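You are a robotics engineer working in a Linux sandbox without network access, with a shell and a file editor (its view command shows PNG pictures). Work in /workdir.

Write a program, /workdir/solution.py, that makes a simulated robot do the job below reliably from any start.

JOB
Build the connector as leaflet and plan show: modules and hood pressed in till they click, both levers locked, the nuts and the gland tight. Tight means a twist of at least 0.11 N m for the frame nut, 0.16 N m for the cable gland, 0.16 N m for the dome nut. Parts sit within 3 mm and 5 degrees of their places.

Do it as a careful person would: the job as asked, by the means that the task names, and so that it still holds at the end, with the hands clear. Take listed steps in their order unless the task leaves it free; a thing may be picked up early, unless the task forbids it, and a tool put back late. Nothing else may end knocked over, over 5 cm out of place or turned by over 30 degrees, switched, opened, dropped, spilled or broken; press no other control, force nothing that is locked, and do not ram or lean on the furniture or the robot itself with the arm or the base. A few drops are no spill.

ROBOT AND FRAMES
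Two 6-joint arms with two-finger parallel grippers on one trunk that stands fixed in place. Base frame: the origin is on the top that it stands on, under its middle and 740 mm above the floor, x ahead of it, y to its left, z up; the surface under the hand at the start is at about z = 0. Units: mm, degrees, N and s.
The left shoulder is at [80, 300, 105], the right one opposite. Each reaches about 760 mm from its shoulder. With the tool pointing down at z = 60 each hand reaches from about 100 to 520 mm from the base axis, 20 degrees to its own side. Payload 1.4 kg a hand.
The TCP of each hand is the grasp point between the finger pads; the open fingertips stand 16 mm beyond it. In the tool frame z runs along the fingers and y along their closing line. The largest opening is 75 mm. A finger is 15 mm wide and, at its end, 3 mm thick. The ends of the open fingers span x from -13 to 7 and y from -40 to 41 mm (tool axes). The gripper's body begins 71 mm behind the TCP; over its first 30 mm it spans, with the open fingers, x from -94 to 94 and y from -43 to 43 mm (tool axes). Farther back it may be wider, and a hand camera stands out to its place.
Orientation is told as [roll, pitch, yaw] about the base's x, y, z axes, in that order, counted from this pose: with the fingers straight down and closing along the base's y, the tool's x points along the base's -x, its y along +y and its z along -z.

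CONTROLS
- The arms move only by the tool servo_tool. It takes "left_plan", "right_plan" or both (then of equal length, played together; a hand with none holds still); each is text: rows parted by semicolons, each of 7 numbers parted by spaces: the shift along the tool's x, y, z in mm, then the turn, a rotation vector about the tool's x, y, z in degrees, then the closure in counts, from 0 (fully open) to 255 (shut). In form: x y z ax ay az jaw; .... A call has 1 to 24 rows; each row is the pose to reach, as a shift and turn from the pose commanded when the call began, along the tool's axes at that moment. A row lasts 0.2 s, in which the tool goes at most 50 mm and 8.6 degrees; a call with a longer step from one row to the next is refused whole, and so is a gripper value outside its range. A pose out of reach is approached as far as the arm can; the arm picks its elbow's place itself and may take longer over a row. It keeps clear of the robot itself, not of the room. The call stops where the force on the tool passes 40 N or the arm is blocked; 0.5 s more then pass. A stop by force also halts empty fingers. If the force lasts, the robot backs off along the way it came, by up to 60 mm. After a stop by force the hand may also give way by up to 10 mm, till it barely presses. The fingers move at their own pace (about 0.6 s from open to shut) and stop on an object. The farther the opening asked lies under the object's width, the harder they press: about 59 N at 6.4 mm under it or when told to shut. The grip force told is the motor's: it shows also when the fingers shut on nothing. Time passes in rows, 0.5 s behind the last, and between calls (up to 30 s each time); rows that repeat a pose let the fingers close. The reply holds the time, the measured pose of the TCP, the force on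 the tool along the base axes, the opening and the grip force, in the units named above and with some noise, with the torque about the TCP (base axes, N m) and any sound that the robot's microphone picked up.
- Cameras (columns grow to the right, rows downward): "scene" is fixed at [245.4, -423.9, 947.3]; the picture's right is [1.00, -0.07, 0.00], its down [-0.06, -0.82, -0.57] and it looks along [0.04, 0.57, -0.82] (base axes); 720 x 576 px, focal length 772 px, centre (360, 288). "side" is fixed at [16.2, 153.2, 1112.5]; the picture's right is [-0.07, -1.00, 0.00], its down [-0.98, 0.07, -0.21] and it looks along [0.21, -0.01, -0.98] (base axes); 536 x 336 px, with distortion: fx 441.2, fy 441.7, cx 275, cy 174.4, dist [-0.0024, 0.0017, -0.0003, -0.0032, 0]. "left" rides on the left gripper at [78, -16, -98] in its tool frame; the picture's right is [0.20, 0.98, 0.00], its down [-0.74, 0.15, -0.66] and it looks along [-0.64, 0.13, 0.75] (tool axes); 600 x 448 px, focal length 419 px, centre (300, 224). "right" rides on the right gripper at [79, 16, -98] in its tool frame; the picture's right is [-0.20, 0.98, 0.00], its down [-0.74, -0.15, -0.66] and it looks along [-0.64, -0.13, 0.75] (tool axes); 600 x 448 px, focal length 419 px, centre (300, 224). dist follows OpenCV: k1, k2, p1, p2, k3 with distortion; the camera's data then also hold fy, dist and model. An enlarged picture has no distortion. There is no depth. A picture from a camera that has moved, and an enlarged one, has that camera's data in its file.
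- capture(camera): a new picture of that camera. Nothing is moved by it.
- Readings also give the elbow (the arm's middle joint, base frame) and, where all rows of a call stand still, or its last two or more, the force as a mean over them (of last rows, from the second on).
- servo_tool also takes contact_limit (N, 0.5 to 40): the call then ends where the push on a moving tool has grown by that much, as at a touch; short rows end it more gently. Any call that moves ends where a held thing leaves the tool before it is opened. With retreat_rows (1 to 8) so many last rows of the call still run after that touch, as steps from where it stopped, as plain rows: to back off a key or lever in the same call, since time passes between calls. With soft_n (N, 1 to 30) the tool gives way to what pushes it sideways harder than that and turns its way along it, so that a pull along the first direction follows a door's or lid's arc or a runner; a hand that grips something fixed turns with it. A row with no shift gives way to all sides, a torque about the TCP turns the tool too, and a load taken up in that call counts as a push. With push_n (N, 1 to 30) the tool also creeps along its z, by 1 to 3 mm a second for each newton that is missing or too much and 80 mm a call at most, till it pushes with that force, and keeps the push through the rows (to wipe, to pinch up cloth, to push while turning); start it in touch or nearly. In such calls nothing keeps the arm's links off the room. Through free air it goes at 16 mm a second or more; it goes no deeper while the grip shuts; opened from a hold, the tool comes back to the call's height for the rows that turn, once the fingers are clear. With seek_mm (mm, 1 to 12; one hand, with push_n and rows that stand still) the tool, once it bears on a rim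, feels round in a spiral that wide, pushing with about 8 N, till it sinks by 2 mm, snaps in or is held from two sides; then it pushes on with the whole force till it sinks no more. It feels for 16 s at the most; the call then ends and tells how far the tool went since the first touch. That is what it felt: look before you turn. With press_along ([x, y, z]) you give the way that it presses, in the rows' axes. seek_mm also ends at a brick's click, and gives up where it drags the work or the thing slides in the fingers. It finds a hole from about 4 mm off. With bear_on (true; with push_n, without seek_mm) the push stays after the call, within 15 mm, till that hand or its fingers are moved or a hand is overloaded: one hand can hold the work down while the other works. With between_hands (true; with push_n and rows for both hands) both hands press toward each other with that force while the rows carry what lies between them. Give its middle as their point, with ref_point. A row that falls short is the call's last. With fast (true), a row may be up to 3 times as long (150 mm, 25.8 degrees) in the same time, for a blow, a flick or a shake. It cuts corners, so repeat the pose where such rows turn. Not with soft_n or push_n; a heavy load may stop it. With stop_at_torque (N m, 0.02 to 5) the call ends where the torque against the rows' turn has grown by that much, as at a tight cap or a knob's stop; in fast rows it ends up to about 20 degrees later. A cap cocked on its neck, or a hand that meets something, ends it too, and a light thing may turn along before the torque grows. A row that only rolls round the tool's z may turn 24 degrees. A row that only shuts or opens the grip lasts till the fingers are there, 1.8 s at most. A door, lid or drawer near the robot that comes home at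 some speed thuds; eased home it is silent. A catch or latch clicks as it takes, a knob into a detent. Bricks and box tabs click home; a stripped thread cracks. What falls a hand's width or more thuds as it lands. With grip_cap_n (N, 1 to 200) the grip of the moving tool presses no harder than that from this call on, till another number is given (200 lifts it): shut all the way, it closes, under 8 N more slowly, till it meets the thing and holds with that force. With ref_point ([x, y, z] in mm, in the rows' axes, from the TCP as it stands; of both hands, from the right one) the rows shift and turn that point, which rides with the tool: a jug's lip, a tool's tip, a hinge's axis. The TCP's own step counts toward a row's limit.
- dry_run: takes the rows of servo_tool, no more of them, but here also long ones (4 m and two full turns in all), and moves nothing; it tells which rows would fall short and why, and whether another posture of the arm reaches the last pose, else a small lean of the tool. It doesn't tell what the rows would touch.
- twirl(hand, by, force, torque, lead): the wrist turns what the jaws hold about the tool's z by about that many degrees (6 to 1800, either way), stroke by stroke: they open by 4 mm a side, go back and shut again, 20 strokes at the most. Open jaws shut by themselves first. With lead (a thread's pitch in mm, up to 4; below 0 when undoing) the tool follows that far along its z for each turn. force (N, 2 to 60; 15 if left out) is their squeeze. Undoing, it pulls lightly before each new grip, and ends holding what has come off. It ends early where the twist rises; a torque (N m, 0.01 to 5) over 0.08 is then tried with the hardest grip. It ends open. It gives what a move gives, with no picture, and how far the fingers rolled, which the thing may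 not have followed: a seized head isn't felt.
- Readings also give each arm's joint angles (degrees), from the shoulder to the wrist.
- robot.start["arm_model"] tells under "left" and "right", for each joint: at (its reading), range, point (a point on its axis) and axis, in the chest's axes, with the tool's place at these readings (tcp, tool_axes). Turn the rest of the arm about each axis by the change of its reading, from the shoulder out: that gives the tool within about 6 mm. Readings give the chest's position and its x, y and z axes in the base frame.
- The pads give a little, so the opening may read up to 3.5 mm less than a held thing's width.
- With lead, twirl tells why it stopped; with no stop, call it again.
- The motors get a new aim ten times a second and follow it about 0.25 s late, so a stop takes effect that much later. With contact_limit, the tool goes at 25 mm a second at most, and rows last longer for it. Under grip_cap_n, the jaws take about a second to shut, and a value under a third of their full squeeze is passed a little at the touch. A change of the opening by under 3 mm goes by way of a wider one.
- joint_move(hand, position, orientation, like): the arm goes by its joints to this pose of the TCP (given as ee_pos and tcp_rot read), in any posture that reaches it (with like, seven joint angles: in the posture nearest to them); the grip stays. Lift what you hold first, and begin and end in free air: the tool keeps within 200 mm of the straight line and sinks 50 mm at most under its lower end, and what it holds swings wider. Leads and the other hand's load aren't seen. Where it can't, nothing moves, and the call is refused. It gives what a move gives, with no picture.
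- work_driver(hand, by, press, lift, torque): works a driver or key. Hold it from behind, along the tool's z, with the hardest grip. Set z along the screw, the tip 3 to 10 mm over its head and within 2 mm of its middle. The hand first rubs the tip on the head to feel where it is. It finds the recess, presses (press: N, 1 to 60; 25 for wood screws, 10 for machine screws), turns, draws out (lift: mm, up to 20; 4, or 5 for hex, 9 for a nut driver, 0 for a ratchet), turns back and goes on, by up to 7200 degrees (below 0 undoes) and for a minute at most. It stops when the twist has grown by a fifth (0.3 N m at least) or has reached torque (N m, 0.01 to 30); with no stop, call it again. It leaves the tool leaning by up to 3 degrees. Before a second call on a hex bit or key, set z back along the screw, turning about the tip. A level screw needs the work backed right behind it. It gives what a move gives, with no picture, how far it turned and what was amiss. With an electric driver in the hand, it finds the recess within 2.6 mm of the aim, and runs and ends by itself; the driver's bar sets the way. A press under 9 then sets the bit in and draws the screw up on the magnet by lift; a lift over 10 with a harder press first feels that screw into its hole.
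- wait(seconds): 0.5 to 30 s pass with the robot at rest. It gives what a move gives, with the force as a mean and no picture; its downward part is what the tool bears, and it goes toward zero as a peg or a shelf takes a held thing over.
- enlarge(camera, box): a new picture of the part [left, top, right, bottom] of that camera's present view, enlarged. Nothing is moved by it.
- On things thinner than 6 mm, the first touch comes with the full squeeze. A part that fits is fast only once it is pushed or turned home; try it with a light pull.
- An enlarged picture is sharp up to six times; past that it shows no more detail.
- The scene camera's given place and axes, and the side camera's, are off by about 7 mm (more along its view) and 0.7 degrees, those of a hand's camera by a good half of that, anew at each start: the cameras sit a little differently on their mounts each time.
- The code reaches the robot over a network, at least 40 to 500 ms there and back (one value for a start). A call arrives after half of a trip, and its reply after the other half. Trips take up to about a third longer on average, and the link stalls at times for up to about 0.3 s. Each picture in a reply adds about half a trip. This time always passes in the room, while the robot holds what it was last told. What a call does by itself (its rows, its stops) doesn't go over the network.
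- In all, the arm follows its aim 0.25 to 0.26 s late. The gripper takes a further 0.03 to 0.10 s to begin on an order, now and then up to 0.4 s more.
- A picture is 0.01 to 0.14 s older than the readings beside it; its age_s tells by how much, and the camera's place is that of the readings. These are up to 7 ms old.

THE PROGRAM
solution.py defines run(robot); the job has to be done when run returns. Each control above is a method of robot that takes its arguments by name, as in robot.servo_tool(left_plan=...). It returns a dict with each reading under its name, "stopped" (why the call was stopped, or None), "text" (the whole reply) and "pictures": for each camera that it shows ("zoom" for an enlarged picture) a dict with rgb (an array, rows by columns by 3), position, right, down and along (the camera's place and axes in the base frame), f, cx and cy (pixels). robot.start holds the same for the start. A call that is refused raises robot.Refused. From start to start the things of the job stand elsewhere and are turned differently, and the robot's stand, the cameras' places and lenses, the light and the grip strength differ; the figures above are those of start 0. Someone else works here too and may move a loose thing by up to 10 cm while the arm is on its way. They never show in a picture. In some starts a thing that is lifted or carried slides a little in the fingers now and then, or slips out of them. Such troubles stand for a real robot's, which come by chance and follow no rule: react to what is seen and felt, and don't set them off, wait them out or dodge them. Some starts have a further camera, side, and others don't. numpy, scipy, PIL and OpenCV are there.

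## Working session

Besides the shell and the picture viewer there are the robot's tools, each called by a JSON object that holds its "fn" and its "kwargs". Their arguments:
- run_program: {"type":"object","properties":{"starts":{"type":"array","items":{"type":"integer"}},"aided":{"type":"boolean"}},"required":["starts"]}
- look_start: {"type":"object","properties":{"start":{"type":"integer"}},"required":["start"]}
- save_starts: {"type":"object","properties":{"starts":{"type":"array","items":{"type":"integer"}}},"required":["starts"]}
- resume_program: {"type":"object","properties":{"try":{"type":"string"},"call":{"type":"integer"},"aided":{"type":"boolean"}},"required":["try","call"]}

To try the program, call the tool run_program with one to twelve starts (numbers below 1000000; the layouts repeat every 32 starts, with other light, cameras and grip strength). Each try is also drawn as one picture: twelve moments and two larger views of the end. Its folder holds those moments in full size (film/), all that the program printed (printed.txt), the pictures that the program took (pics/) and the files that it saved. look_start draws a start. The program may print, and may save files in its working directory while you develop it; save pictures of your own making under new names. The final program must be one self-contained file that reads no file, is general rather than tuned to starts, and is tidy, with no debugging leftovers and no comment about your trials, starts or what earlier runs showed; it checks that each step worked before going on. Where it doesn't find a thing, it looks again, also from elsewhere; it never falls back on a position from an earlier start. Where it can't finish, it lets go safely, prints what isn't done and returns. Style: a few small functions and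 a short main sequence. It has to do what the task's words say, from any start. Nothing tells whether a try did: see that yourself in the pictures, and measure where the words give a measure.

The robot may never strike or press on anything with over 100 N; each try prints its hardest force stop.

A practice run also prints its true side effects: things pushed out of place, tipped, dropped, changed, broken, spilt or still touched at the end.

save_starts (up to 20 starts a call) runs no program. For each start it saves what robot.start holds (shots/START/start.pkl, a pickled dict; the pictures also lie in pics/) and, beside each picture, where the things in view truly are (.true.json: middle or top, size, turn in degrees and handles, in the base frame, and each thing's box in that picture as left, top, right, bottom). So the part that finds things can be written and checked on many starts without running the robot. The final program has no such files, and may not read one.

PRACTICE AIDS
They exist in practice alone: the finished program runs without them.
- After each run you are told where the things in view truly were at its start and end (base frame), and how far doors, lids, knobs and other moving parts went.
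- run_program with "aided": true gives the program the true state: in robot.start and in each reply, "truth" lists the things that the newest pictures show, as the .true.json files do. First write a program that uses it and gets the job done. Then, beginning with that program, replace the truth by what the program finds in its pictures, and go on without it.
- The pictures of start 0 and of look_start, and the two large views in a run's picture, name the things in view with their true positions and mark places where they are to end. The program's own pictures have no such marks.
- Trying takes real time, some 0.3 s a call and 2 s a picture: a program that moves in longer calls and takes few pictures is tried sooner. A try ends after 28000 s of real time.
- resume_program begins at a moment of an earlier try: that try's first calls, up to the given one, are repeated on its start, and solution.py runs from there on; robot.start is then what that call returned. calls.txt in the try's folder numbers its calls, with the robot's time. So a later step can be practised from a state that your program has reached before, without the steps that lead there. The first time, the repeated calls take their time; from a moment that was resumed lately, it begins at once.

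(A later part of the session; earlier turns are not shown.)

```bash
cd /workdir && cat src/a_geometry.py src/e_bench.py
```

```text
"""Build the modular connector with two arms and their hand cameras.

Every part is found by fitting its edges in the pictures. The same fits, on the fixed base, correct
the arms' readings. Poses are 4 x 4 matrices in the robot's frame; units are mm, degrees and N.
"""
import math
from collections import namedtuple
from contextlib import suppress
from functools import cached_property, lru_cache
from itertools import chain, product

import cv2
import numpy as np
from numpy.linalg import inv, norm
from scipy.spatial import ConvexHull
from scipy.spatial.distance import cdist


class Trouble(Exception):
    """A step did not work."""


class Missing(Trouble):
    """A part is nowhere to be seen."""


# ---------------------------------------------------------------- geometry

def pose(x=0, y=0, z=0, rx=0, ry=0, rz=0):
    """A shift and a rotation vector as a matrix."""
    angle = math.hypot(rx, ry, rz) or 1e-12
    a, b, c = float(rx) / angle, float(ry) / angle, float(rz) / angle
    s, k = math.sin(math.radians(angle)), 1 - math.cos(math.radians(angle))
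    return np.array([(1 - k * (b * b + c * c), k * a * b - s * c, k * a * c + s * b, x),
                     (k * a * b + s * c, 1 - k * (a * a + c * c), k * b * c - s * a, y),
                     (k * a * c - s * b, k * b * c + s * a, 1 - k * (a * a + b * b), z), (0, 0, 0, 1.0)])


def gap(A, B):
    """The shift and rotation vector that lead from A to B, in A's axes."""
    D = inv(A) @ B
    axis = np.array([D[2, 1] - D[1, 2], D[0, 2] - D[2, 0], D[1, 0] - D[0, 1]]) / 2
    sine = math.hypot(*axis) or 1e-12
    angle = math.atan2(sine, D.trace() / 2 - 1)
    turn = cv2.Rodrigues(D[:3, :3])[0].ravel() if angle > 3 else axis * angle / sine
    return np.concatenate([D[:3, 3], np.degrees(turn)])


def apply(T, points):
    return np.asarray(points, float) @ T[:3, :3].T + T[:3, 3]


def unit(v):
    return v / norm(v, axis=-1, keepdims=True)


def about(point, turn):
    """The motion that turns by a rotation vector about a point."""
    return pose(*point, *turn) @ pose(*-np.asarray(point, float))


def carry(T):
    """The matrix that takes a small shift and turn from T's axes to the outer ones."""
    A = np.zeros((6, 6))
    A[:3, :3] = A[3:, 3:] = T[:3, :3]
    x, y, z = np.radians(T[:3, 3])
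    A[:3, 3:] = np.array([(0, -z, y), (z, 0, -x), (-y, x, 0)]) @ T[:3, :3]
    return A


def heading(T):
    return np.degrees(np.arctan2(T[1, 0], T[0, 0]))


def upright(T, z=0):
    """The pose on a level surface that is nearest to T."""
    return pose(T[0, 3], T[1, 3], z, rz=heading(T))


def ranked(entries):
    """The entries by their first item, the highest first."""
    return sorted(entries, key=lambda entry: -entry[0])


def rect(x, y, z, at=(0, 0)):
    return np.array([[at[0] + i * x / 2, at[1] + j * y / 2, z] for i, j in ((1, 1), (-1, 1), (-1, -1), (1, -1))])


def ring(d, z, at=(0, 0), n=24):
    a = np.arange(n) * 2 * np.pi / n
    return np.c_[at[0] + d / 2 * np.cos(a), at[1] + d / 2 * np.sin(a), np.full(n, z)]


def box(x, y, z0, z1, at=(0, 0)):
    return np.r_[rect(x, y, z0, at), rect(x, y, z1, at)]


def rod(d, z0, z1, at=(0, 0), n=24):
    return np.r_[ring(d, z0, at, n), ring(d, z1, at, n)]


class Shape:
    """Convex solids and flat marks, with points along their edges; plain solids have no such points."""

    def __init__(self, solids=(), marks=(), plain=(), step=2.0):
        self.solids = [np.asarray(points, float) for points in (*solids, *plain)]
        hulls = [ConvexHull(points) for points in self.solids]
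        self.planes = [np.unique(hull.equations.round(5), axis=0) for hull in hulls]
        lines = []
        for hull in hulls[:len(solids)]:
            for i, neighbours in enumerate(hull.neighbors):
                for j in neighbours[neighbours > i]:
                    n1, n2 = hull.equations[[i, j], :3]
                    if n1 @ n2 < 0.9999:
                        ends = hull.points[np.intersect1d(hull.simplices[i], hull.simplices[j])]
                        lines.append((*ends, n1, n2, n1 @ n2 < 0.85))
        for points in marks:
            n = unit(np.cross(points[1] - points[0], points[2] - points[1]))
            lines += [(a, b, n, n, True) for a, b in zip(points, np.roll(points, -1, 0))]
        rows = [np.zeros((0, 13))]
        for a, b, n1, n2, sharp in lines:
            count = max(1, round(norm(b - a) / step))
            along = (np.arange(count)[:, None] + 0.5) / count
            rows.append(np.c_[a + (b - a) * along, np.tile(np.r_[unit(b - a), n1, n2, sharp], (count, 1))])
        self.edges = np.vstack(rows)  # point, direction, both faces' normals, sharp or not

    def plus(self, other, T):
        """This shape with another one set at T."""
        both, edges = Shape(), other.edges.copy()
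        edges[:, :12] = (edges[:, :12].reshape(-1, 3) @ T[:3, :3].T).reshape(-1, 12)
        edges[:, :3] += T[:3, 3]
        both.solids = self.solids + [apply(T, points) for points in other.solids]
        both.planes = self.planes + [planes @ inv(T) for planes in other.planes]
        both.edges = np.vstack([self.edges, edges])
        return both

    @cached_property
    def bounds(self):
        """A ball around each solid: middles and radii."""
        middles = np.reshape([points.mean(0) for points in self.solids], (-1, 3))
        return middles, np.array([cdist([m], points).max() for m, points in zip(middles, self.solids)])

    def distance(self, points, most=120):
        """How far the points lie outside the shape, at least; no more than most is told."""
        middles, radii = self.bounds
        near = [self.planes[k] for k in np.flatnonzero(cdist(middles, points).min(1) - radii < most)]
        planes = np.vstack([(0, 0, 0, most), *near])
        starts = np.cumsum([0, 1] + [len(faces) for faces in near])[:-1]
        return np.maximum.reduceat(planes[:, :3] @ points.T + planes[:, 3:], starts).min(0)

    def hides(self, eye, points):
        hidden, (middles, radii) = np.zeros(len(points), bool), self.bounds
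        ahead = (middles - eye) @ unit(points - eye).T
        passes = ((middles - eye) ** 2).sum(1)[:, None] - ahead ** 2 < radii[:, None] ** 2
        for k in np.flatnonzero(passes.any(1)):
            planes, rays = self.planes[k], np.flatnonzero(passes[k])
            a = planes[:, :3] @ points[rays].T + planes[:, 3:] + 0.05
            b = (planes[:, :3] @ eye + planes[:, 3] + 0.05)[:, None]
            t = a / (a - b + 1e-12)
            enter = np.where(a > 0, np.where(b > 0, 9, t), 0).max(0)
            hidden[rays] |= enter < np.where((b > 0) & (a <= 0), t, 1).min(0)
        return hidden

    def outline(self, eye):
        """The edge points that show from the eye."""
        edges = self.edges
        sight = unit(eye - edges[:, :3])
        f1, f2 = (sight * edges[:, 6:9]).sum(1), (sight * edges[:, 9:12]).sum(1)
        edges = edges[np.where(edges[:, 12] > 0, np.maximum(f1, f2) > 0.12, f1 * f2 < 0)]
        return edges[~self.hides(eye, edges[:, :3])]


# ---------------------------------------------------------------- the bench: what stands where, and free ways

RAISED = np.array([0, 5, 75, 87, 90, 0.0])
PARKED = np.array([0, -12, 62, 45, 90, 0.0])
UNSURVEYED = Shape(plain=[box(2000, 2000, 0, 80), np.r_[rect(400, 1400, 0, (340, 0)), rect(300, 1400, 285, (390, 0))]])


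class Thing:
    def __init__(self, name, shape, place):
        self.name, self.shape, self.pose = name, shape, place


class Part(Thing):
    """A part of the job; its pose is None while it is not known where it lies."""

    def __init__(self, kind, place=None):
        super().__init__(kind.name, kind.shape, place)
        self.kind = kind
        self.last = None  # where it was before it got lost
        self.in_hand = None  # its pose in the tool's frame while it is held
        self.taken = None  # the tool's pose at which it was picked up
        self.seat = None  # its pose in the base's frame once it is built in


class Bench:
    def __init__(self, robot):
        self.robot = robot
        self.arms = [Arm(robot, 'left'), Arm(robot, 'right')]
        self.busy = None  # the arm that is at work
        self.table, self.base, self.holder, self.unsurveyed = Thing('table', TABLE, pose()), None, None, None
        self.fixtures = [self.table]  # the things that are not to be moved
        self.parts = []  # the parts of the job, wherever they are
        self.raised = {1: 0, -1: 0}  # how far the left lever and the right one are raised
        self.shunned = []  # the arms and their postures at which the present step has failed
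        self.barred = []  # those at which a part could not be reached
        self.further_looks = iter(2 * ((-0.5, 0, 0.87), (0, 0.6, 0.8), (0, -0.6, 0.8), (0, 0, 1)))  # for lost parts
        self.random = np.random.default_rng(0)

    def other(self, arm):
        return self.arms[arm is self.arms[0]]

    def able(self):
        """The arms that could be calibrated."""
        return [arm for arm in self.arms if arm.table is not None]

    def nearest(self):
        """The arm that stands nearest to the base."""
        return max(self.able(), key=lambda arm: arm.side * self.base.pose[1, 3])

    def heard(self, sound):
        return any(sound in arm.sounds for arm in self.arms)

    def listen(self):
        """Forget the sounds that were heard so far."""
        for arm in self.arms:
            arm.sounds = ''

    def set_lever(self, side, raised):
        self.raised[side] = raised
        self.base.shape = base_shape(self.raised[1], self.raised[-1])

    def obstacles(self, *but):
        shape = MAST
        for thing in self.fixtures + self.parts:
            if thing not in but and thing.pose is not None and all(arm.load is not thing for arm in self.arms):
                shape = shape.plus(thing.shape, thing.pose)
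        return shape

    def clearance(self, arm, q, obstacles, opening=None, other_q=None):
        """How far the arm stays from the obstacles, the other arm and its own body."""
        hand, links = arm.balls(q, opening)
        balls = np.vstack([hand, links[6:] - (0, 0, 0, 8)])
        others = np.vstack(self.other(arm).balls(self.other(arm).q if other_q is None else other_q))[-51:]
        return min((obstacles.distance(balls[:, :3]) - balls[:, 3]).min(), arm.guard(q, opening) + 4,
                   (cdist(balls[:, :3], others[:, :3]) - balls[:, 3:] - others[:, 3]).min() - 10)

    def way(self, arm, goal, margin=24):
        """Corners of a way by the joints to the goal that keeps the margin, but near its ends; or None."""
        obstacles = self.obstacles()

        def room(q):
            free = self.clearance(arm, q, obstacles)
            if arm.load:
                corners = apply(arm.tool(q) @ arm.load.in_hand, np.vstack(arm.load.shape.solids))
                free = min(free, obstacles.distance(corners).min())
            return free

        def passable(a, b):
            count = int(np.abs((b - a) / [1.5, 2, 2, 3, 4, 5]).max()) + 2
            for q in self.random.permutation(np.linspace(a, b, count)):
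                need = min(margin, *(free - 1 + 0.3 * norm(q - end) for end, free in ends))
                if spare(q) < min(0, spare(arm.q)) or room(q) < need:
                    return False
            return True

        def exits(q):
            """Ways out of a place: straight up where that is free, and on by raising the arm or else anyhow."""
            high = arm.joints(pose(z=50) @ arm.tool(q))
            stem = [q, high] if spare(high) > 0 and passable(q, high) else [q]
            ups = stem[-1] + np.outer((0, 6, 12, 20, 30, 45), (0, -1, -0.3, 0, 0, 0))
            ways = [[*stem, up] for up in ups if passable(stem[-1], up)]
            if len(ways) < 4:
                ways += [[q, on] for on in self.random.normal(q, 20, (40, 6)) if room(on) > room(q) and passable(q, on)]
            return [[q]] + ways

        if spare(goal) < min(0, spare(arm.q)):
            return None
        ends = [(q, room(q)) for q in (arm.q, goal)]
        for corners in chain([[goal]], low_ways(arm, goal) if arm.load else ()):
            if min(map(spare, corners)) > -99 and all(map(passable, [arm.q, *corners], corners)):
                return corners
        outs, ins = exits(arm.q), exits(goal)
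        for k in range(120):
            out, back = (ways[min(k, len(ways) - 1) if k < 8 else self.random.integers(len(ways))] for ways in (outs, ins))
            via = [(out[-1] + back[-1] + 2 * RAISED) / 4 + self.random.normal(0, 20, 6)] if k >= 8 else []
            stops = [out[-1], *via, back[-1]]
            if all(passable(a, b) for a, b in zip(stops, stops[1:])):
                return [*out[1:], *via, *back[::-1]]

    def go(self, arm, goal):
        for _ in range(3):
            margin, corners = 24, self.way(arm, goal)
            while corners is None and margin > 4:
                margin /= 1.9
                corners = self.way(arm, goal, margin)
            if corners is None:
                break
            sag, speed = (arm.lag() * (0, 1, 1, 1, 0, 0), 60 + 4 * margin) if arm.load else (0, 60 + 7 * margin)
            if arm.follow(np.add(corners, sag), speed) and norm(gap(arm.tool(), arm.tool(goal))) < 20:
                return
            if arm.stopped:
                raise Trouble(f'the {arm.name} arm was stopped on its way')
            arm.anchor()
        raise Trouble(f'no free way for the {arm.name} arm')

    def call_up(self, arm):
        """Get the other arm out of this one's way."""
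        self.busy = arm
        if np.abs(self.other(arm).q - PARKED).max() > 5:
            self.go(self.other(arm), PARKED)

    def viewpoints(self, arm, target, distances, slants=(0, 20, 40)):
        """Joint positions, free of obstacles, from which the camera sees the target past the fingers."""
        obstacles, aim = self.obstacles(), pose(rx=-12) @ inv(arm.mount)
        for distance, slant in product(distances, slants):
            for azimuth, roll in product(range(0, 360, 45 if slant else 360), range(0, 360, 30)):
                eye = pose(*target, rz=azimuth) @ pose(ry=slant) @ pose(z=distance, rz=roll) @ DOWN
                q = arm.joints(eye @ aim, 0)
                if spare(q) > 3 and self.clearance(arm, q, obstacles, other_q=PARKED) > 25:
                    yield q


def low_ways(arm, goal):
    """Ways that keep a load near the table, the lowest first: up to a level, across in a bow and down."""
    for level, bow in product((0, 130, 170, 210, 250), (0, -60, 60, -120)):
        corners = []
        for share in np.linspace(0, 1, 5):
            q = arm.q + share * (goal - arm.q)
            outward = pose(rz=-arm.side * q[0])[:2, 0] * bow * math.sin(math.pi * share)
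            corners.append(arm.joints(pose(*outward, max(0, level - arm.tool(q)[2, 3])) @ arm.tool(q), 25))
        yield [*corners, goal]


# ---------------------------------------------------------------- finding the base and calibrating on it

def blobs(mask, least):
    """The middles of a mask's patches, the largest first."""
    _, _, stats, middles = cv2.connectedComponentsWithStats(mask.astype(np.uint8))
    return [middles[k] for k in 1 + np.argsort(-stats[1:, 4]) if stats[k, 4] >= least]


def best_fit(view, shape, guesses, reach, sigmas, keep=3):
    """Slide each guess, fit the most likely ones and give the best as (pose, share, information)."""
    slid = sorted((view.slide(shape, T, reach) for T in guesses), key=lambda found: -found[0])
    fits = [view.fit(shape, T, leeway(sigmas, T), (8, 6, 4, 3, 3, 2, 2)) for _, T in slid[:keep]]
    return max(fits, key=lambda fit: fit[1], default=(None, 0, None))


def spot_base(view):
    """The base's pose, if its yellow strip leads to a good fit."""
    r, g, b = np.moveaxis(view.rgb.astype(float), 2, 0)
    for middle in blobs((g > 1.7 * b + 15) & (g > 0.7 * r) & (r > g) & view.free, 80)[:4]:
        guesses = [pose(*view.ground(middle, 8)[:2], rz=yaw) @ pose(43) for yaw in range(-90, 91, 5)]
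        T, share, _ = best_fit(view, BASE, guesses, 24, (20, 20, 20, 4, 4, 4), keep=5)
        note('base?', share, T[:3, 3], heading(T))
        if share > 0.5 and abs(T[2, 3]) < 45 and T[2, 2] > 0.97:
            return T


def find_base(bench):
    """Sweep both cameras over the middle of the table; the arms turn inward only, as a wall may be near."""
    for reach, turn, arm in product((5, 18, -8), (0, 25, 50), bench.arms):
        bench.call_up(arm)
        bench.go(arm, np.array([turn, reach, 83 - 0.7 * reach, 87, 58, 90]))
        T = spot_base(arm.look())
        if T is not None:
            return arm, T
    raise Trouble('the base was not found')


def varied(positions, count):
    """So many of the joint positions, as unlike each other as can be."""
    scaled = np.array(positions) / [25, 15, 15, 25, 20, 60]
    chosen = [0]
    while len(chosen) < min(count, len(positions)):
        chosen.append(cdist(scaled, scaled[chosen]).min(1).argmax())
    return [positions[k] for k in chosen]


def adjust(arms, marks, sightings):
    """Find the arms' errors and the marks' places that agree best with all sightings of the marks."""
    count = len(ERRORS)
    for _ in range(6):
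        A = np.diag(1 / np.r_[ERRORS, ERRORS, [30] * 3 * len(marks)] ** 2)
        b = -A @ np.r_[arms[0].errors, arms[1].errors, np.zeros(3 * len(marks))]
        for arm, q, mark, seen, info in sightings:
            camera = arm.tool(q) @ arm.mount
            miss, J = gap(camera, mark.pose @ inv(seen)), np.zeros((6, len(b)))
            J[:, count * arms.index(arm):][:, :count] = arm.effects(q)
            J[:, 2 * count + 3 * marks.index(mark):][:, :3] = -carry(inv(camera) @ mark.pose)[:, [0, 1, 5]]
            weighted = J.T @ info / np.sqrt(1 + miss @ info @ miss / 9)
            A, b = A + weighted @ J, b + weighted @ miss
        step = np.linalg.solve(A, b)
        for arm, change in zip(arms, step[:2 * count].reshape(2, -1)):
            arm.errors = arm.errors + change
        for mark, (x, y, yaw) in zip(marks, step[2 * count:].reshape(-1, 3)):
            mark.pose = mark.pose @ pose(x, y, rz=yaw)


def sighting(view, mark, guess, reach):
    """Measure a mark from a view: where it lies before the camera, and how that is to be weighed."""
    guesses = [guess @ pose(rz=yaw) for yaw in (-6, -3, 0, 3, 6)]
    T, share, info = best_fit(view, mark.shape, guesses, reach, (reach, reach, reach, 4, 4, 4))
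    note('sighting', view.arm.name, mark.name, view.q, share, T is not None and gap(guess, T))
    if share < 0.45:
        return []
    seen = inv(view.camera) @ T
    spread = carry(seen) @ inv(0.05 * info + leeway([30] * 6)) @ carry(seen).T + np.diag([0.5] * 3 + [0.15] * 3) ** 2
    return [(view.arm, view.q, mark, seen, inv(spread))]


def tour(bench, arm, marks):
    """Pictures of the marks from postures of the arm that are as unlike each other as can be."""
    bench.call_up(arm)
    for distances, slants in (((260, 350, 440), (0, 25, 45)), ((400, 500, 600), (45, 55, 65))):
        stands = [q for mark in marks for q in bench.viewpoints(arm, mark.pose[:3, 3], distances, slants)]
        if len(stands) > 30:
            break
    stands = varied([arm.q] + stands, 10)[1:]
    while stands:
        stands.sort(key=lambda q: np.abs(q - arm.q).max())
        corners = bench.way(arm, stands.pop(0))
        if corners and arm.follow(corners):
            yield arm.look()


def calibrate(bench):
    """Find the base, then look at it and at the holder beside it with each arm; give the pictures taken."""
    for arm in bench.arms:
        for turn in (0, 25, 50):
            bench.go(arm, RAISED + (turn, 0, 0, 0, 0, turn))
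            if arm.fit_mount():
                break
        arm.set_jaws(0)
    first, seen = find_base(bench)
    bench.base = Thing('base', base_shape(), upright(seen))
    bench.holder = Thing('holder', HOLDER, bench.base.pose @ pose(-20, -255, rz=90))
    bench.unsurveyed = Thing('unsurveyed', UNSURVEYED, bench.base.pose)
    marks, around = [bench.base, bench.holder], [Thing('walls', WALLS, bench.base.pose), bench.unsurveyed]
    bench.fixtures += marks + around
    views, sightings = [], sighting(first.look(), bench.base, seen, 10)
    for arm in (first, bench.other(first)):
        for view in tour(bench, arm, marks):
            show('cal', view)
            views.append(view)
            reach = 20 if sum(s[0] is arm for s in sightings) > 3 else 55
            for mark in marks:
                if len(view.samples(view.edges(mark.shape, mark.pose), mark.pose)[0]) > 130:
                    sightings += sighting(view, mark, mark.pose, reach)
            adjust(bench.arms, marks, sightings)
            for thing in around:
                thing.pose = bench.base.pose
        if sum(s[0] is arm for s in sightings) > 4:
            arm.table = table_shade([view for view in views if view.arm is arm])
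        note('calibrated', arm.name, sum(s[0] is arm for s in sightings), arm.errors, bench.base.pose[:3, 3])
    for view in views:
        view.camera = view.arm.tool(view.q) @ view.arm.mount
    return [view for view in views if view.arm in bench.able()]
```

```bash
cd /workdir && cat src/c_shapes.py src/d_arm.py
```

```text
# ---------------------------------------------------------------- the things, each in its own frame

def lever_shape():
    """The open lever at the base's left end, in the base's frame: two cheeks with hooks, and the bar."""
    plate = ((39.3, 42), (46, 35.5), (97.7, 32), (101, 42), (84.5, 62.5), (70, 65.7), (43.5, 48))
    hook = ((70, 65.7), (59.7, 74.3), (63.5, 77), (84.5, 62.5))
    bar = ((103.5, 27.5), (110, 36.5), (96, 46.5), (89.5, 37.5))
    cheeks = [[(i * x, y, z) for x in (28, 30) for y, z in outline] for i in SIDES for outline in (plate, hook)]
    return Shape([*cheeks, [(29 * i, y, z) for i in SIDES for y, z in bar]])


def lever_pose(side, raised):
    return pose(rz=90 - 90 * side) @ about((0, 45, 42), (raised, 0, 0))


def base_shape(left=0, right=0):
    """The base with its levers raised by so much."""
    return BASE.plus(LEVER, lever_pose(1, left)).plus(LEVER, lever_pose(-1, right))


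def board_shape(width, run, height, depth):
    """A leaning board, from the middle of its front foot."""
    face = np.array([(0, width / 2, 0), (0, -width / 2, 0), (run, -width / 2, height), (run, width / 2, height)])
    return Shape(marks=[face], plain=[np.r_[face, rect(1, width, 0, (depth, 0))]], step=6)


SIDES = (1, -1)
SLOTS = 17 * (np.arange(6) - 2.5)
STUD = 63.6
PLATE, HOLDER_SIZE = (108.7, 239.3, 8), (200, 60, 17.5)
BASE = Shape([box(108.7, 239.3, 0, 8), box(41.7, 147.9, 58, 65.5),
              *[rod(9.8, 8, 8.8, (i * 44, j * 108.9), 16) for i, j in product(SIDES, SIDES)],
              *[rod(4, 65.5, 81.5, (0, j * STUD), 12) for j in SIDES]],
             [rect(13.7, 59.7, 8, (-43, 0)), rect(38, 107, 65.5), rect(48.5, 154.2, 58)],
             [box(48.5, 154.2, 8, 58)], step=3)
LEVER = lever_shape()
HOUSING = Shape(plain=[box(61, 170, 8, 78), box(61, 220, 27, 62), box(15, 62, 7, 8, (-43, 0))])  # the base but its plate
FEET = Shape(plain=[box(76, 205, 0, 3, (60, 300 * side)) for side in SIDES])
GUARDED = Shape(plain=[box(64, 200, 0, 58, (60, 300 * side)) for side in SIDES])  # the robot keeps its hands out of these
HOLDER = Shape([box(200, 60, 0, 17.5)], [rect(16.9, 33, 17.5, (32 * k, 0)) for k in np.arange(6) - 2.5], step=3)
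LEAFLET, PLAN = board_shape(420, 135, 265, 193), board_shape(270, 90, 179, 143)
FRAME = Shape([box(36.7, 102.2, 0, 22), *[box(19.6, 21.1, 11, 13.5, (0, j * 61.65)) for j in SIDES]],
              [*[rect(32.4, 16, 22, (0, y)) for y in SLOTS], *[ring(7, 13.5, (0, j * STUD), 12) for j in SIDES]])
NUT = Shape([rod(14, 0.4, 12.1), rod(16.4, 12.1, 25.1)],
            [ring(7.85, 26.1, n=16), ring(14.3, 26.1), ring(7.85, 0, n=16)[::-1]], step=1.5)
HOOD = Shape([box(50.2, 154, 0, 59.5), rod(39.2, 59.5, 64.5),
              *[apply(pose(0, j * 45, 13.4, ry=90 * i), rod(5.3, 25.1, 30.5, n=12)) for i, j in product(SIDES, SIDES)]],
             [ring(24.7, 64.5)], step=3)
GLAND = Shape([rod(23, 0, 7.4), apply(pose(rz=30), rod(36.5, 7.4, 18.7, n=6)), rod(27.05, 18.7, 30)],
              [ring(25.2, 31.1), ring(21.1, 31.1), ring(19.15, 30), ring(19.15, 0)[::-1]])
BUNG = Shape([rod(17.9, 0.6, 20.4), rod(13.05, 20.4, 39)], step=1.5)
DOME = Shape([rod(35.9, 0.6, 15), np.r_[ring(33.3, 19), ring(24.2, 22.1)]],
             [ring(15.2, 22.1), ring(27, 0)[::-1]], [rod(33.1, 15, 19)])
TABLE = Shape(plain=[box(3000, 3000, -200, 0)])
MAST = Shape(plain=[rod(108, 0, 68, n=12), rod(80, 68, 120, n=12), np.r_[ring(60, 120, n=8), ring(60, 650, (-150, 0), 8)]])
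WALLS = Shape(plain=[box(100, 3000, 0, 1200, (500, 0)), box(3000, 100, 0, 1200, (0, -720))])  # in the base's frame


class Kind:
    """A sort of part. It looks the same after a turn by period about its axis.

    Each grip is a width and a pose, along whose y the pads close; the first is the best. At the height clear
    above its seat the part touches nothing yet, and at the height release the fingers let it go.
    """

    def __init__(self, name, shape, colour, period, grips, clear, release):
        self.name, self.shape, self.colour, self.period, self.grips = name, shape, colour, period, grips
        self.clear, self.release = clear, release
        self.spins = np.array([pose(rz=a) for a in range(0, 360, 180 if period == 180 else 30)])
        self.corners = np.vstack(shape.solids)
        self.middle = np.array([0, 0, self.corners[:, 2].max() / 2])
        self.radius = norm(self.corners - self.middle, axis=1).max()
        self.rests = [self.laid(turn) for turn in (pose(), pose(ry=90), pose(rx=180), pose(rz=90) @ pose(rx=90))]
        self.rests = self.rests[:4 if period == 180 else 3]
        self.twins = np.array([about(self.middle, (180, 0, 0))])  # poses that are easily mistaken for the true one
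        if name == 'frame':
            self.twins = np.array([pose(y=y) for y in (-34, -17, 17, 34)])
        self.patterns = []  # how the contacts on its top look, if it has any
        self.slants = [self.laid(turn) for turn in (pose(ry=20), pose(rx=20), pose(ry=45), pose(ry=68))]

    def laid(self, turn):
        """The part turned so, on the level z = 0, with its middle over the origin."""
        x, y, _ = apply(turn, self.middle)
        return pose(-x, -y, -apply(turn, self.corners)[:, 2].min()) @ turn


def module_kind(name, colour, diameters, contacts):
    """A sort of module, whose contacts are rings with these inner and outer diameters."""
    rings = [ring(d, 35.8, at, 8 if d < 5 else 14) for d in diameters for at in contacts]
    grips = [(30.6, pose(z=26)), (14, pose(z=26, rz=90)), (30.6, pose(z=12)), (14, pose(z=10, rz=90)),
             *[(35.8, pose(3, 0, 18, rx=90 * side)) for side in SIDES]]
    kind = Kind(name, Shape([box(14.1, 30.6, 0, 35.8)], rings, step=1.5), colour, 180, grips, 39, 11)
    zones = np.digitize(2 * norm(MODULE_TOP[..., None, :2] - contacts, axis=-1).min(-1), diameters)
    kind.patterns = [detail(zones == k)[4:-4, 4:-4] for k in (0, 1)]
    return kind


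MODULE_TOP = np.dstack(np.meshgrid(np.linspace(-7, 7, 29), np.linspace(-15, 15, 61), 35.8))
KINDS = {kind.name: kind for kind in (
    Kind('hood', HOOD, 'grey', 180, [(50.2, pose(0, y, 36, rz=90)) for y in (0, 20, -20)], 41, 1),
    Kind('frame', FRAME, 'grey', 180, [(36.7, pose(0, y, 16, rz=90)) for y in (0, 25, -25)], 19, 3.5),
    Kind('bung', BUNG, 'red', 1, [(12.8, pose(z=33)), (17.9, pose(z=12))], 25, 3),
    Kind('frame nut', NUT, 'brass', 1, [(16, pose(z=17)), (16, pose(z=20.5)), (14, pose(z=5))], 16, 5),
    module_kind('air module', 'blue', (7.6, 9.3), [(0, 6.54 * j) for j in SIDES]),
    module_kind('signal module', 'beige', (2.3, 4.1), [(3.62 * i, 4.36 * (j - 2.5)) for i in SIDES for j in range(6)]),
    module_kind('power module', 'black', (6, 7.85), [(0, 8.7 * j) for j in (-1, 0, 1)]),
    Kind('dome nut', DOME, 'black', 1, [(36, pose(z=13)), (36, pose(z=7))], 33, 4),
    Kind('gland', GLAND, 'silver', 60, [(27, pose(z=30.5)), (34, pose(z=13)), (23, pose(z=1))], 12, 3.8))}

# A finger's sections, from the tip back: z, least x, inner y and outer y (from the pad's face).
FINGER = np.array([(14.5, -5.9, 0, 2.8), (-12.4, -29.2, 0.8, 7.6), (-45, -58.9, 3, 21.2), (-56, -94, 3, 30), (-66, -94, 3, 37)])


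def finger_section(z, side, opening, count=2):
    back, inner, outer = (np.interp(-z, -FINGER[:, 0], FINGER[:, k]) for k in (1, 2, 3))
    return [(x, side * (opening / 2 + y), z) for x in np.linspace(back, 6.3, count) for y in (inner, outer)]


@lru_cache(64)
def finger_shape(opening):
    """Both fingers and the body behind them, in the tool's frame; only the outline of their front parts is used for fits."""
    pieces = [finger_section(a, side, opening) + finger_section(b, side, opening)
              for a, b in zip(FINGER[:, 0], FINGER[1:, 0]) for side in SIDES]
    shape = Shape(pieces[:4], plain=[*pieces[4:], box(106, 100, -95, -66, (-41, 0))], step=1.5)
    shape.edges = shape.edges[(np.abs(shape.edges[:, 5]) > 0.1) | (shape.edges[:, 2] > 10)] * np.r_[np.ones(12), 0]
    return shape


@lru_cache(64)
def hand_balls(opening, side):
    """Balls (x, y, z, radius) that fill the fingers, the gripper's body and the camera, in the tool's frame."""
    fingers = [(*p, 0) for z in (16, 10, 3, -4, -12, -21, -32, -45, -50, -56, -66) for i in SIDES
               for p in finger_section(z, i, opening, 3 + int((16 - z) / 10))]
    body = [(x, y, -84, 14) for x in range(-82, 9, 18) for y in (-31, -10, 10, 31)]
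    camera = [(x, -16 * side, -104, 25 if x > 70 else 14) for x in (5, 30, 55, 80)]
    return np.array(fingers + body + camera + [(-44, 0, z, 38) for z in (-115, -145)], float)


# ---------------------------------------------------------------- the arms

DOWN = np.diag([-1.0, 1, -1, 1])  # the tool with its fingers straight down
LIMITS = np.array([(-148, 173), (-88, 118), (20, 175), (-88, 88), (25, 155), (-118, 118)], float)
FOREARM = np.hypot(245, 60)
ERRORS = np.array([5, 5, 5, 1, 1, 1] + [2.5] * 6)  # spreads of the errors in an arm's foot and joints
STIFFNESS = np.array([80, 80, 80, 10, 10, 10]) * 1000  # of the joints, in N mm for a radian
HOVER = 45  # how far the tool stays behind a pose while it looks
SAG = np.array([0.8, 1.8, 1.8, 1.2, 1.2, 1.2])  # the most by which free joints lag behind their command


def link_frames(side, q):
    """Each joint's frame and the tool's, as the motors tell them."""
    frames = [pose(60, 300 * side, 64.1, rz=-side * q[0])]
    for step in (pose(20, 0, 40.9, ry=q[1]), pose(z=264, ry=q[2] - 90), pose(245, 0, 60, ry=q[3] - 90),
                 pose(z=-74, rx=side * (q[4] - 90)), pose(z=-35.3, rz=side * q[5]), pose(-44, 0, -131) @ DOWN):
        frames.append(frames[-1] @ step)
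    return frames


def joint_angles(side, T):
    """The joint angles at which the motors tell the pose T; not a number where it is out of reach."""
    wrist = apply(T, (-44, 0, -166.3)) - (60, 300 * side, 105)
    azimuth = np.degrees(np.arctan2(wrist[1], wrist[0]))
    M = pose(rz=-azimuth) @ T @ DOWN
    pitch, lean, roll = np.arctan2(M[0, 2], M[2, 2]), -np.arcsin(M[1, 2].clip(-1, 1)), np.arctan2(M[1, 0], M[1, 1])
    r, z = np.hypot(*wrist[:2]) - 20 + 74 * np.sin(pitch), wrist[2] + 74 * np.cos(pitch)
    d = np.hypot(r, z)
    if not 20 < d < 264 + FOREARM:
        return np.full(6, np.nan)
    shoulder = np.arctan2(r, z) - np.arccos((264 ** 2 + d * d - FOREARM ** 2) / (528 * d))
    elbow = np.pi - np.arccos((264 ** 2 + FOREARM ** 2 - d * d) / (528 * FOREARM)) + np.arctan2(60, 245)
    return np.r_[-side * azimuth, np.degrees(
        [shoulder, elbow, pitch + np.pi - shoulder - elbow, np.pi / 2 + side * lean, side * roll])]


def spare(q):
    """How far the joints stay from their limits, and the wrist from the first axis; below zero where that fails."""
    if np.isnan(q[0]):
        return -99
    outward = 20 + np.sin(np.radians(np.cumsum(q[1:4]) - (0, 13.76, 0))) @ (264, FOREARM, 74)
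    return min((q - LIMITS[:, 0]).min(), (LIMITS[:, 1] - q).min(), outward / 4 - 15)


def camera_pose(picture):
    T = np.eye(4)
    u, _, v = np.linalg.svd(np.array([picture[key] for key in ('right', 'down', 'along')]).T)
    T[:3] = np.c_[u @ v, picture['position']]
    return T


class Arm:
    """One arm, driven in true poses: its readings are corrected by the errors that calibration finds."""

    def __init__(self, robot, name):
        self.robot, self.name, self.side = robot, name, 1 if name == 'left' else -1
        self.errors = 0 * ERRORS
        self.jaw = 0
        self.load = None  # the part in the fingers
        self.table = None  # the table's colour in this arm's camera, once the arm is calibrated
        self.sounds, self.stopped = '', None
        self.read(robot.start)
        self.aim = self.q  # the joint positions last commanded
        self.lens = robot.start['pictures'][name]
        self.mount = inv(self.told) @ camera_pose(self.lens)  # the camera in the tool's frame

    def read(self, reply):
        self.reply, self.sounds = reply, self.sounds + (reply.get('heard') or '')
        roll, pitch, yaw = self.reading('tcp_rot')
        self.told = pose(*self.reading('ee_pos'), rz=yaw) @ pose(ry=pitch) @ pose(rx=roll) @ DOWN
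        fine, coarse = joint_angles(self.side, self.told), np.delete(self.reading('joint angles'), 2)
        self.q = fine if np.abs(fine - coarse).max() < 5 else coarse
        self.opening, self.force = self.reading('grip_width'), np.array(self.reading('contact_force'))
        return reply

    def reading(self, name):
        return self.reply[f'{self.name}_{name}']

    def foot(self):
        place = pose(60, 300 * self.side)
        return place @ pose(*self.errors[:6]) @ inv(place)

    def frames(self, q):
        return self.foot() @ link_frames(self.side, q + self.errors[6:])

    def tool(self, q=None):
        return self.frames(self.q if q is None else q)[-1]

    def effects(self, q):
        """How each of the errors shifts and turns the camera, in its own axes."""
        frames = self.frames(q)
        back = inv(frames[-1] @ self.mount)
        axes = ((5, -self.side), (4, 1), (4, 1), (4, 1), (3, self.side), (5, self.side))
        joints = [sign * carry(back @ frame)[:, k] for frame, (k, sign) in zip(frames, axes)]
        return np.column_stack([carry(back @ self.foot() @ pose(60, 300 * self.side)), *joints])

    def joints(self, T, give=10):
        """The joint positions for a pose; where the wrist cannot bend so far, the tool leans outward by up to give."""
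        q = joint_angles(self.side, inv(self.foot()) @ T) - self.errors[6:]
        if give and q[3] > LIMITS[3, 1] - 2:
            return self.joints(about(T[:3, 3], -pose(rz=-self.side * q[0])[:3, 1]) @ T, give - 1)
        return q

    def balls(self, q, opening=None):
        """Balls that fill the hand, and others that fill the arm's links."""
        frames = self.frames(q)
        hand = hand_balls(round(self.opening if opening is None else opening), self.side)
        corners = frames[[0, 1, 2, 3, 4], :3, 3]
        links = np.vstack([np.linspace(a, b, n) for a, b, n in zip(corners, corners[1:], (2, 8, 8, 3))])
        return np.c_[apply(frames[-1], hand[:, :3]), hand[:, 3]], np.c_[links, np.full(len(links), 45)]

    def guard(self, q, opening=None):
        """About how far the hand stays from where the robot stops it, to keep it off its foot and its upper arm."""
        frames, hand = link_frames(self.side, q), hand_balls(round(self.opening if opening is None else opening), self.side)
        points, upper = apply(frames[-1], hand[:, :3]), apply(frames[1], np.linspace((4, 0, 0), (-36, 0, 264), 14))
        return (np.minimum(GUARDED.distance(points), cdist(points, upper).min(1) - 35) - hand[:, 3]).min()

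    def permits(self, T):
        """Ask whether the robot lets the tool go on to T."""
        path = np.linspace(self.aim, self.joints(T) + self.lag(), 7)[1:]
        return 'short' not in self.robot.dry_run(**self.plan(path))['text']

    def anchor(self):
        """Command the pose that the tool is at, which ends any push; close to its own body the robot refuses that."""
        self.aim, now = self.q, self.reading
        with suppress(self.robot.Refused):
            self.read(self.robot.joint_move(hand=self.name, position=now('ee_pos'), orientation=now('tcp_rot'),
                                            like=now('joint angles')))

    def plan(self, path):
        """The rows for a path of joint positions, as the robot's controls take them."""
        origin = link_frames(self.side, self.aim)[-1]
        steps = [gap(origin, link_frames(self.side, q)[-1]) for q in path]
        return {self.name + '_plan': ';'.join(' '.join(f'{v:.3f}' for v in step) + f' {self.jaw}' for step in steps)}

    def drive(self, path, **options):
        """Command the joint positions, one a row; tell whether the last was reached without a stop."""
        for first in range(0, len(path), 24):
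            reply = self.read(self.robot.servo_tool(**self.plan(path[first:][:24]), **options))
            self.aim, self.stopped = path[first:][:24][-1], reply['stopped']
            note('drive', len(path[first:][:24]), options, self.told[:3, 3], self.force, self.opening, extras(reply))
            short = self.stopped or 'out of reach' in reply['text']
            if short or 'push_n' in options:
                self.anchor()
            if short:
                return False
        return True

    def follow(self, corners, speed=220, **options):
        """Move through the joint positions, starting and ending gently."""
        if np.isnan(corners).any():
            raise Trouble(f'the {self.name} arm cannot reach a pose')
        corners = np.clip(corners, *LIMITS.T)
        fine = np.vstack([np.linspace(a, b, 1 + 40 // len(corners) + 1) for a, b in zip([self.aim, *corners], corners)])
        poses = [link_frames(self.side, q)[-1] for q in fine]
        steps = [gap(a, b) for a, b in zip(poses, poses[1:])]
        rows = np.cumsum([0] + [max(norm(step[:3]) / speed * 5, norm(step[3:]) / 8, 1e-6) for step in steps])
        paces = np.ones(int(rows[-1]) + 1)
        if len(paces) > 3:
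            paces = np.r_[0.3, 0.7, paces[2:], 0.7, 0.3]
        done = np.cumsum(paces) / paces.sum() * rows[-1]
        return self.drive(np.array([np.interp(done, rows, joint) for joint in fine.T]).T, **options)

    def lag(self):
        return np.clip(self.aim - self.q, -SAG, SAG)

    def trace(self, poses, speed=100, **options):
        """Move the tool through the poses, making up for what it now lags behind its command."""
        path = np.array([self.joints(T) for T in poses])
        if min(map(spare, path)) < min(0, spare(self.q)) - 4:
            raise Trouble(f'the {self.name} arm cannot reach a pose')
        return self.follow(path + self.lag(), speed, **options)

    def press(self, T, force):
        """Go to T and back, commanding as much beyond it as makes the fingertips push straight down."""
        before, q = self.aim, self.joints(T)
        heights = np.array([apply(self.tool(q + step), (0, 0, 14))[2] for step in np.eye(7, 6)])
        beyond = force * np.degrees(np.degrees(heights[6] - heights[:6]) / STIFFNESS)
        self.follow([q + before - self.q + beyond], 40)
        note('pressed', gap(T, self.tool()), self.force, self.sounds)
        self.follow([before], 80)

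    def line(self, T, speed=100, **options):
        start = self.tool()
        step = gap(start, T)
        return self.trace([start @ pose(*step * k / 6) for k in range(1, 7)], speed, **options)

    def back_off(self):
        """Draw the tool back along its fingers, as far as the arm has room for that."""
        poses = [self.tool() @ pose(z=-HOVER * k / 6) for k in range(7)]
        self.trace([T for T in poses if spare(self.joints(T)) > min(0, spare(self.q)) - 4])

    def settle(self, T, within=0.5, tries=5):
        """Move to T and take up what the joints' friction leaves."""
        for _ in range(tries):
            miss = gap(self.tool(), T)
            if norm(miss[:3]) < within and norm(miss[3:]) < 2 * within:
                break
            self.line(T)

    def set_jaws(self, opening, **options):
        self.jaw = int(np.clip(round(255 * (1 - opening / 75)), 0, 255))
        self.drive([self.aim], **options)

    def look(self, at=None, radius=0):
        """A picture from the hand's camera; with a point, enlarged to show so much around it."""
        zoom, f, centre = 1, self.lens['f'], np.array([self.lens['cx'], self.lens['cy']])
        if at is not None:
            point = apply(inv(self.tool() @ self.mount), at)
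            zoom = np.clip(centre[1] * point[2] / (f * radius), 1, 4)
        if zoom > 1.2:
            half = centre / zoom
            middle = np.clip(point[:2] / point[2] * f + centre, half, 2 * centre - half)
            frame = np.r_[middle - half, middle + half].round().astype(int).tolist()
            picture = self.robot.enlarge(camera=self.name, box=frame)['pictures']['zoom']
        else:
            picture = self.robot.capture(camera=self.name)['pictures'][self.name]
        view = View(picture, self.tool() @ self.mount)
        view.arm, view.q, view.tool = self, self.q, self.tool()
        view.free = ~view.cover(finger_shape(round(self.opening)), view.tool, 3)
        return view

    def fit_mount(self):
        """Find where the camera truly sits, from the fingers' outline at several openings; tell whether it worked."""
        home, views = inv(self.mount), []
        for opening in (75, 40, 14):
            self.set_jaws(opening)
            picture = self.robot.capture(camera=self.name)['pictures'][self.name]
            views.append((View(picture, np.eye(4)), finger_shape(self.opening)))
        T, shares = fit_fingers(views, home)
        note('mount', self.name, np.array(shares), gap(home, T))
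        if min(shares) > 0.55:
            self.mount = inv(T)
        return min(shares) > 0.55


def fit_fingers(views, home):
    """The tool's pose before the camera, near home, and the share of the fingers' edges that fit in each view."""
    prior, shares = leeway([4, 4, 4, 0.3, 0.3, 0.3]), []
    small, fingers = views[0][0].shrunk(2), views[0][1]
    T = max((small.fit(fingers, pose(*shift) @ home, prior, (12, 8, 5, 3, 2), home)
             for shift in product((0, -5, 5), (0, -5, 5), (0, -6, 6))), key=lambda fit: fit[1])[0]
    for view, fingers in views:
        T, share, info = view.fit(fingers, T, prior)
        prior = prior + 0.05 * info
        shares.append(share)
    return T, shares
```

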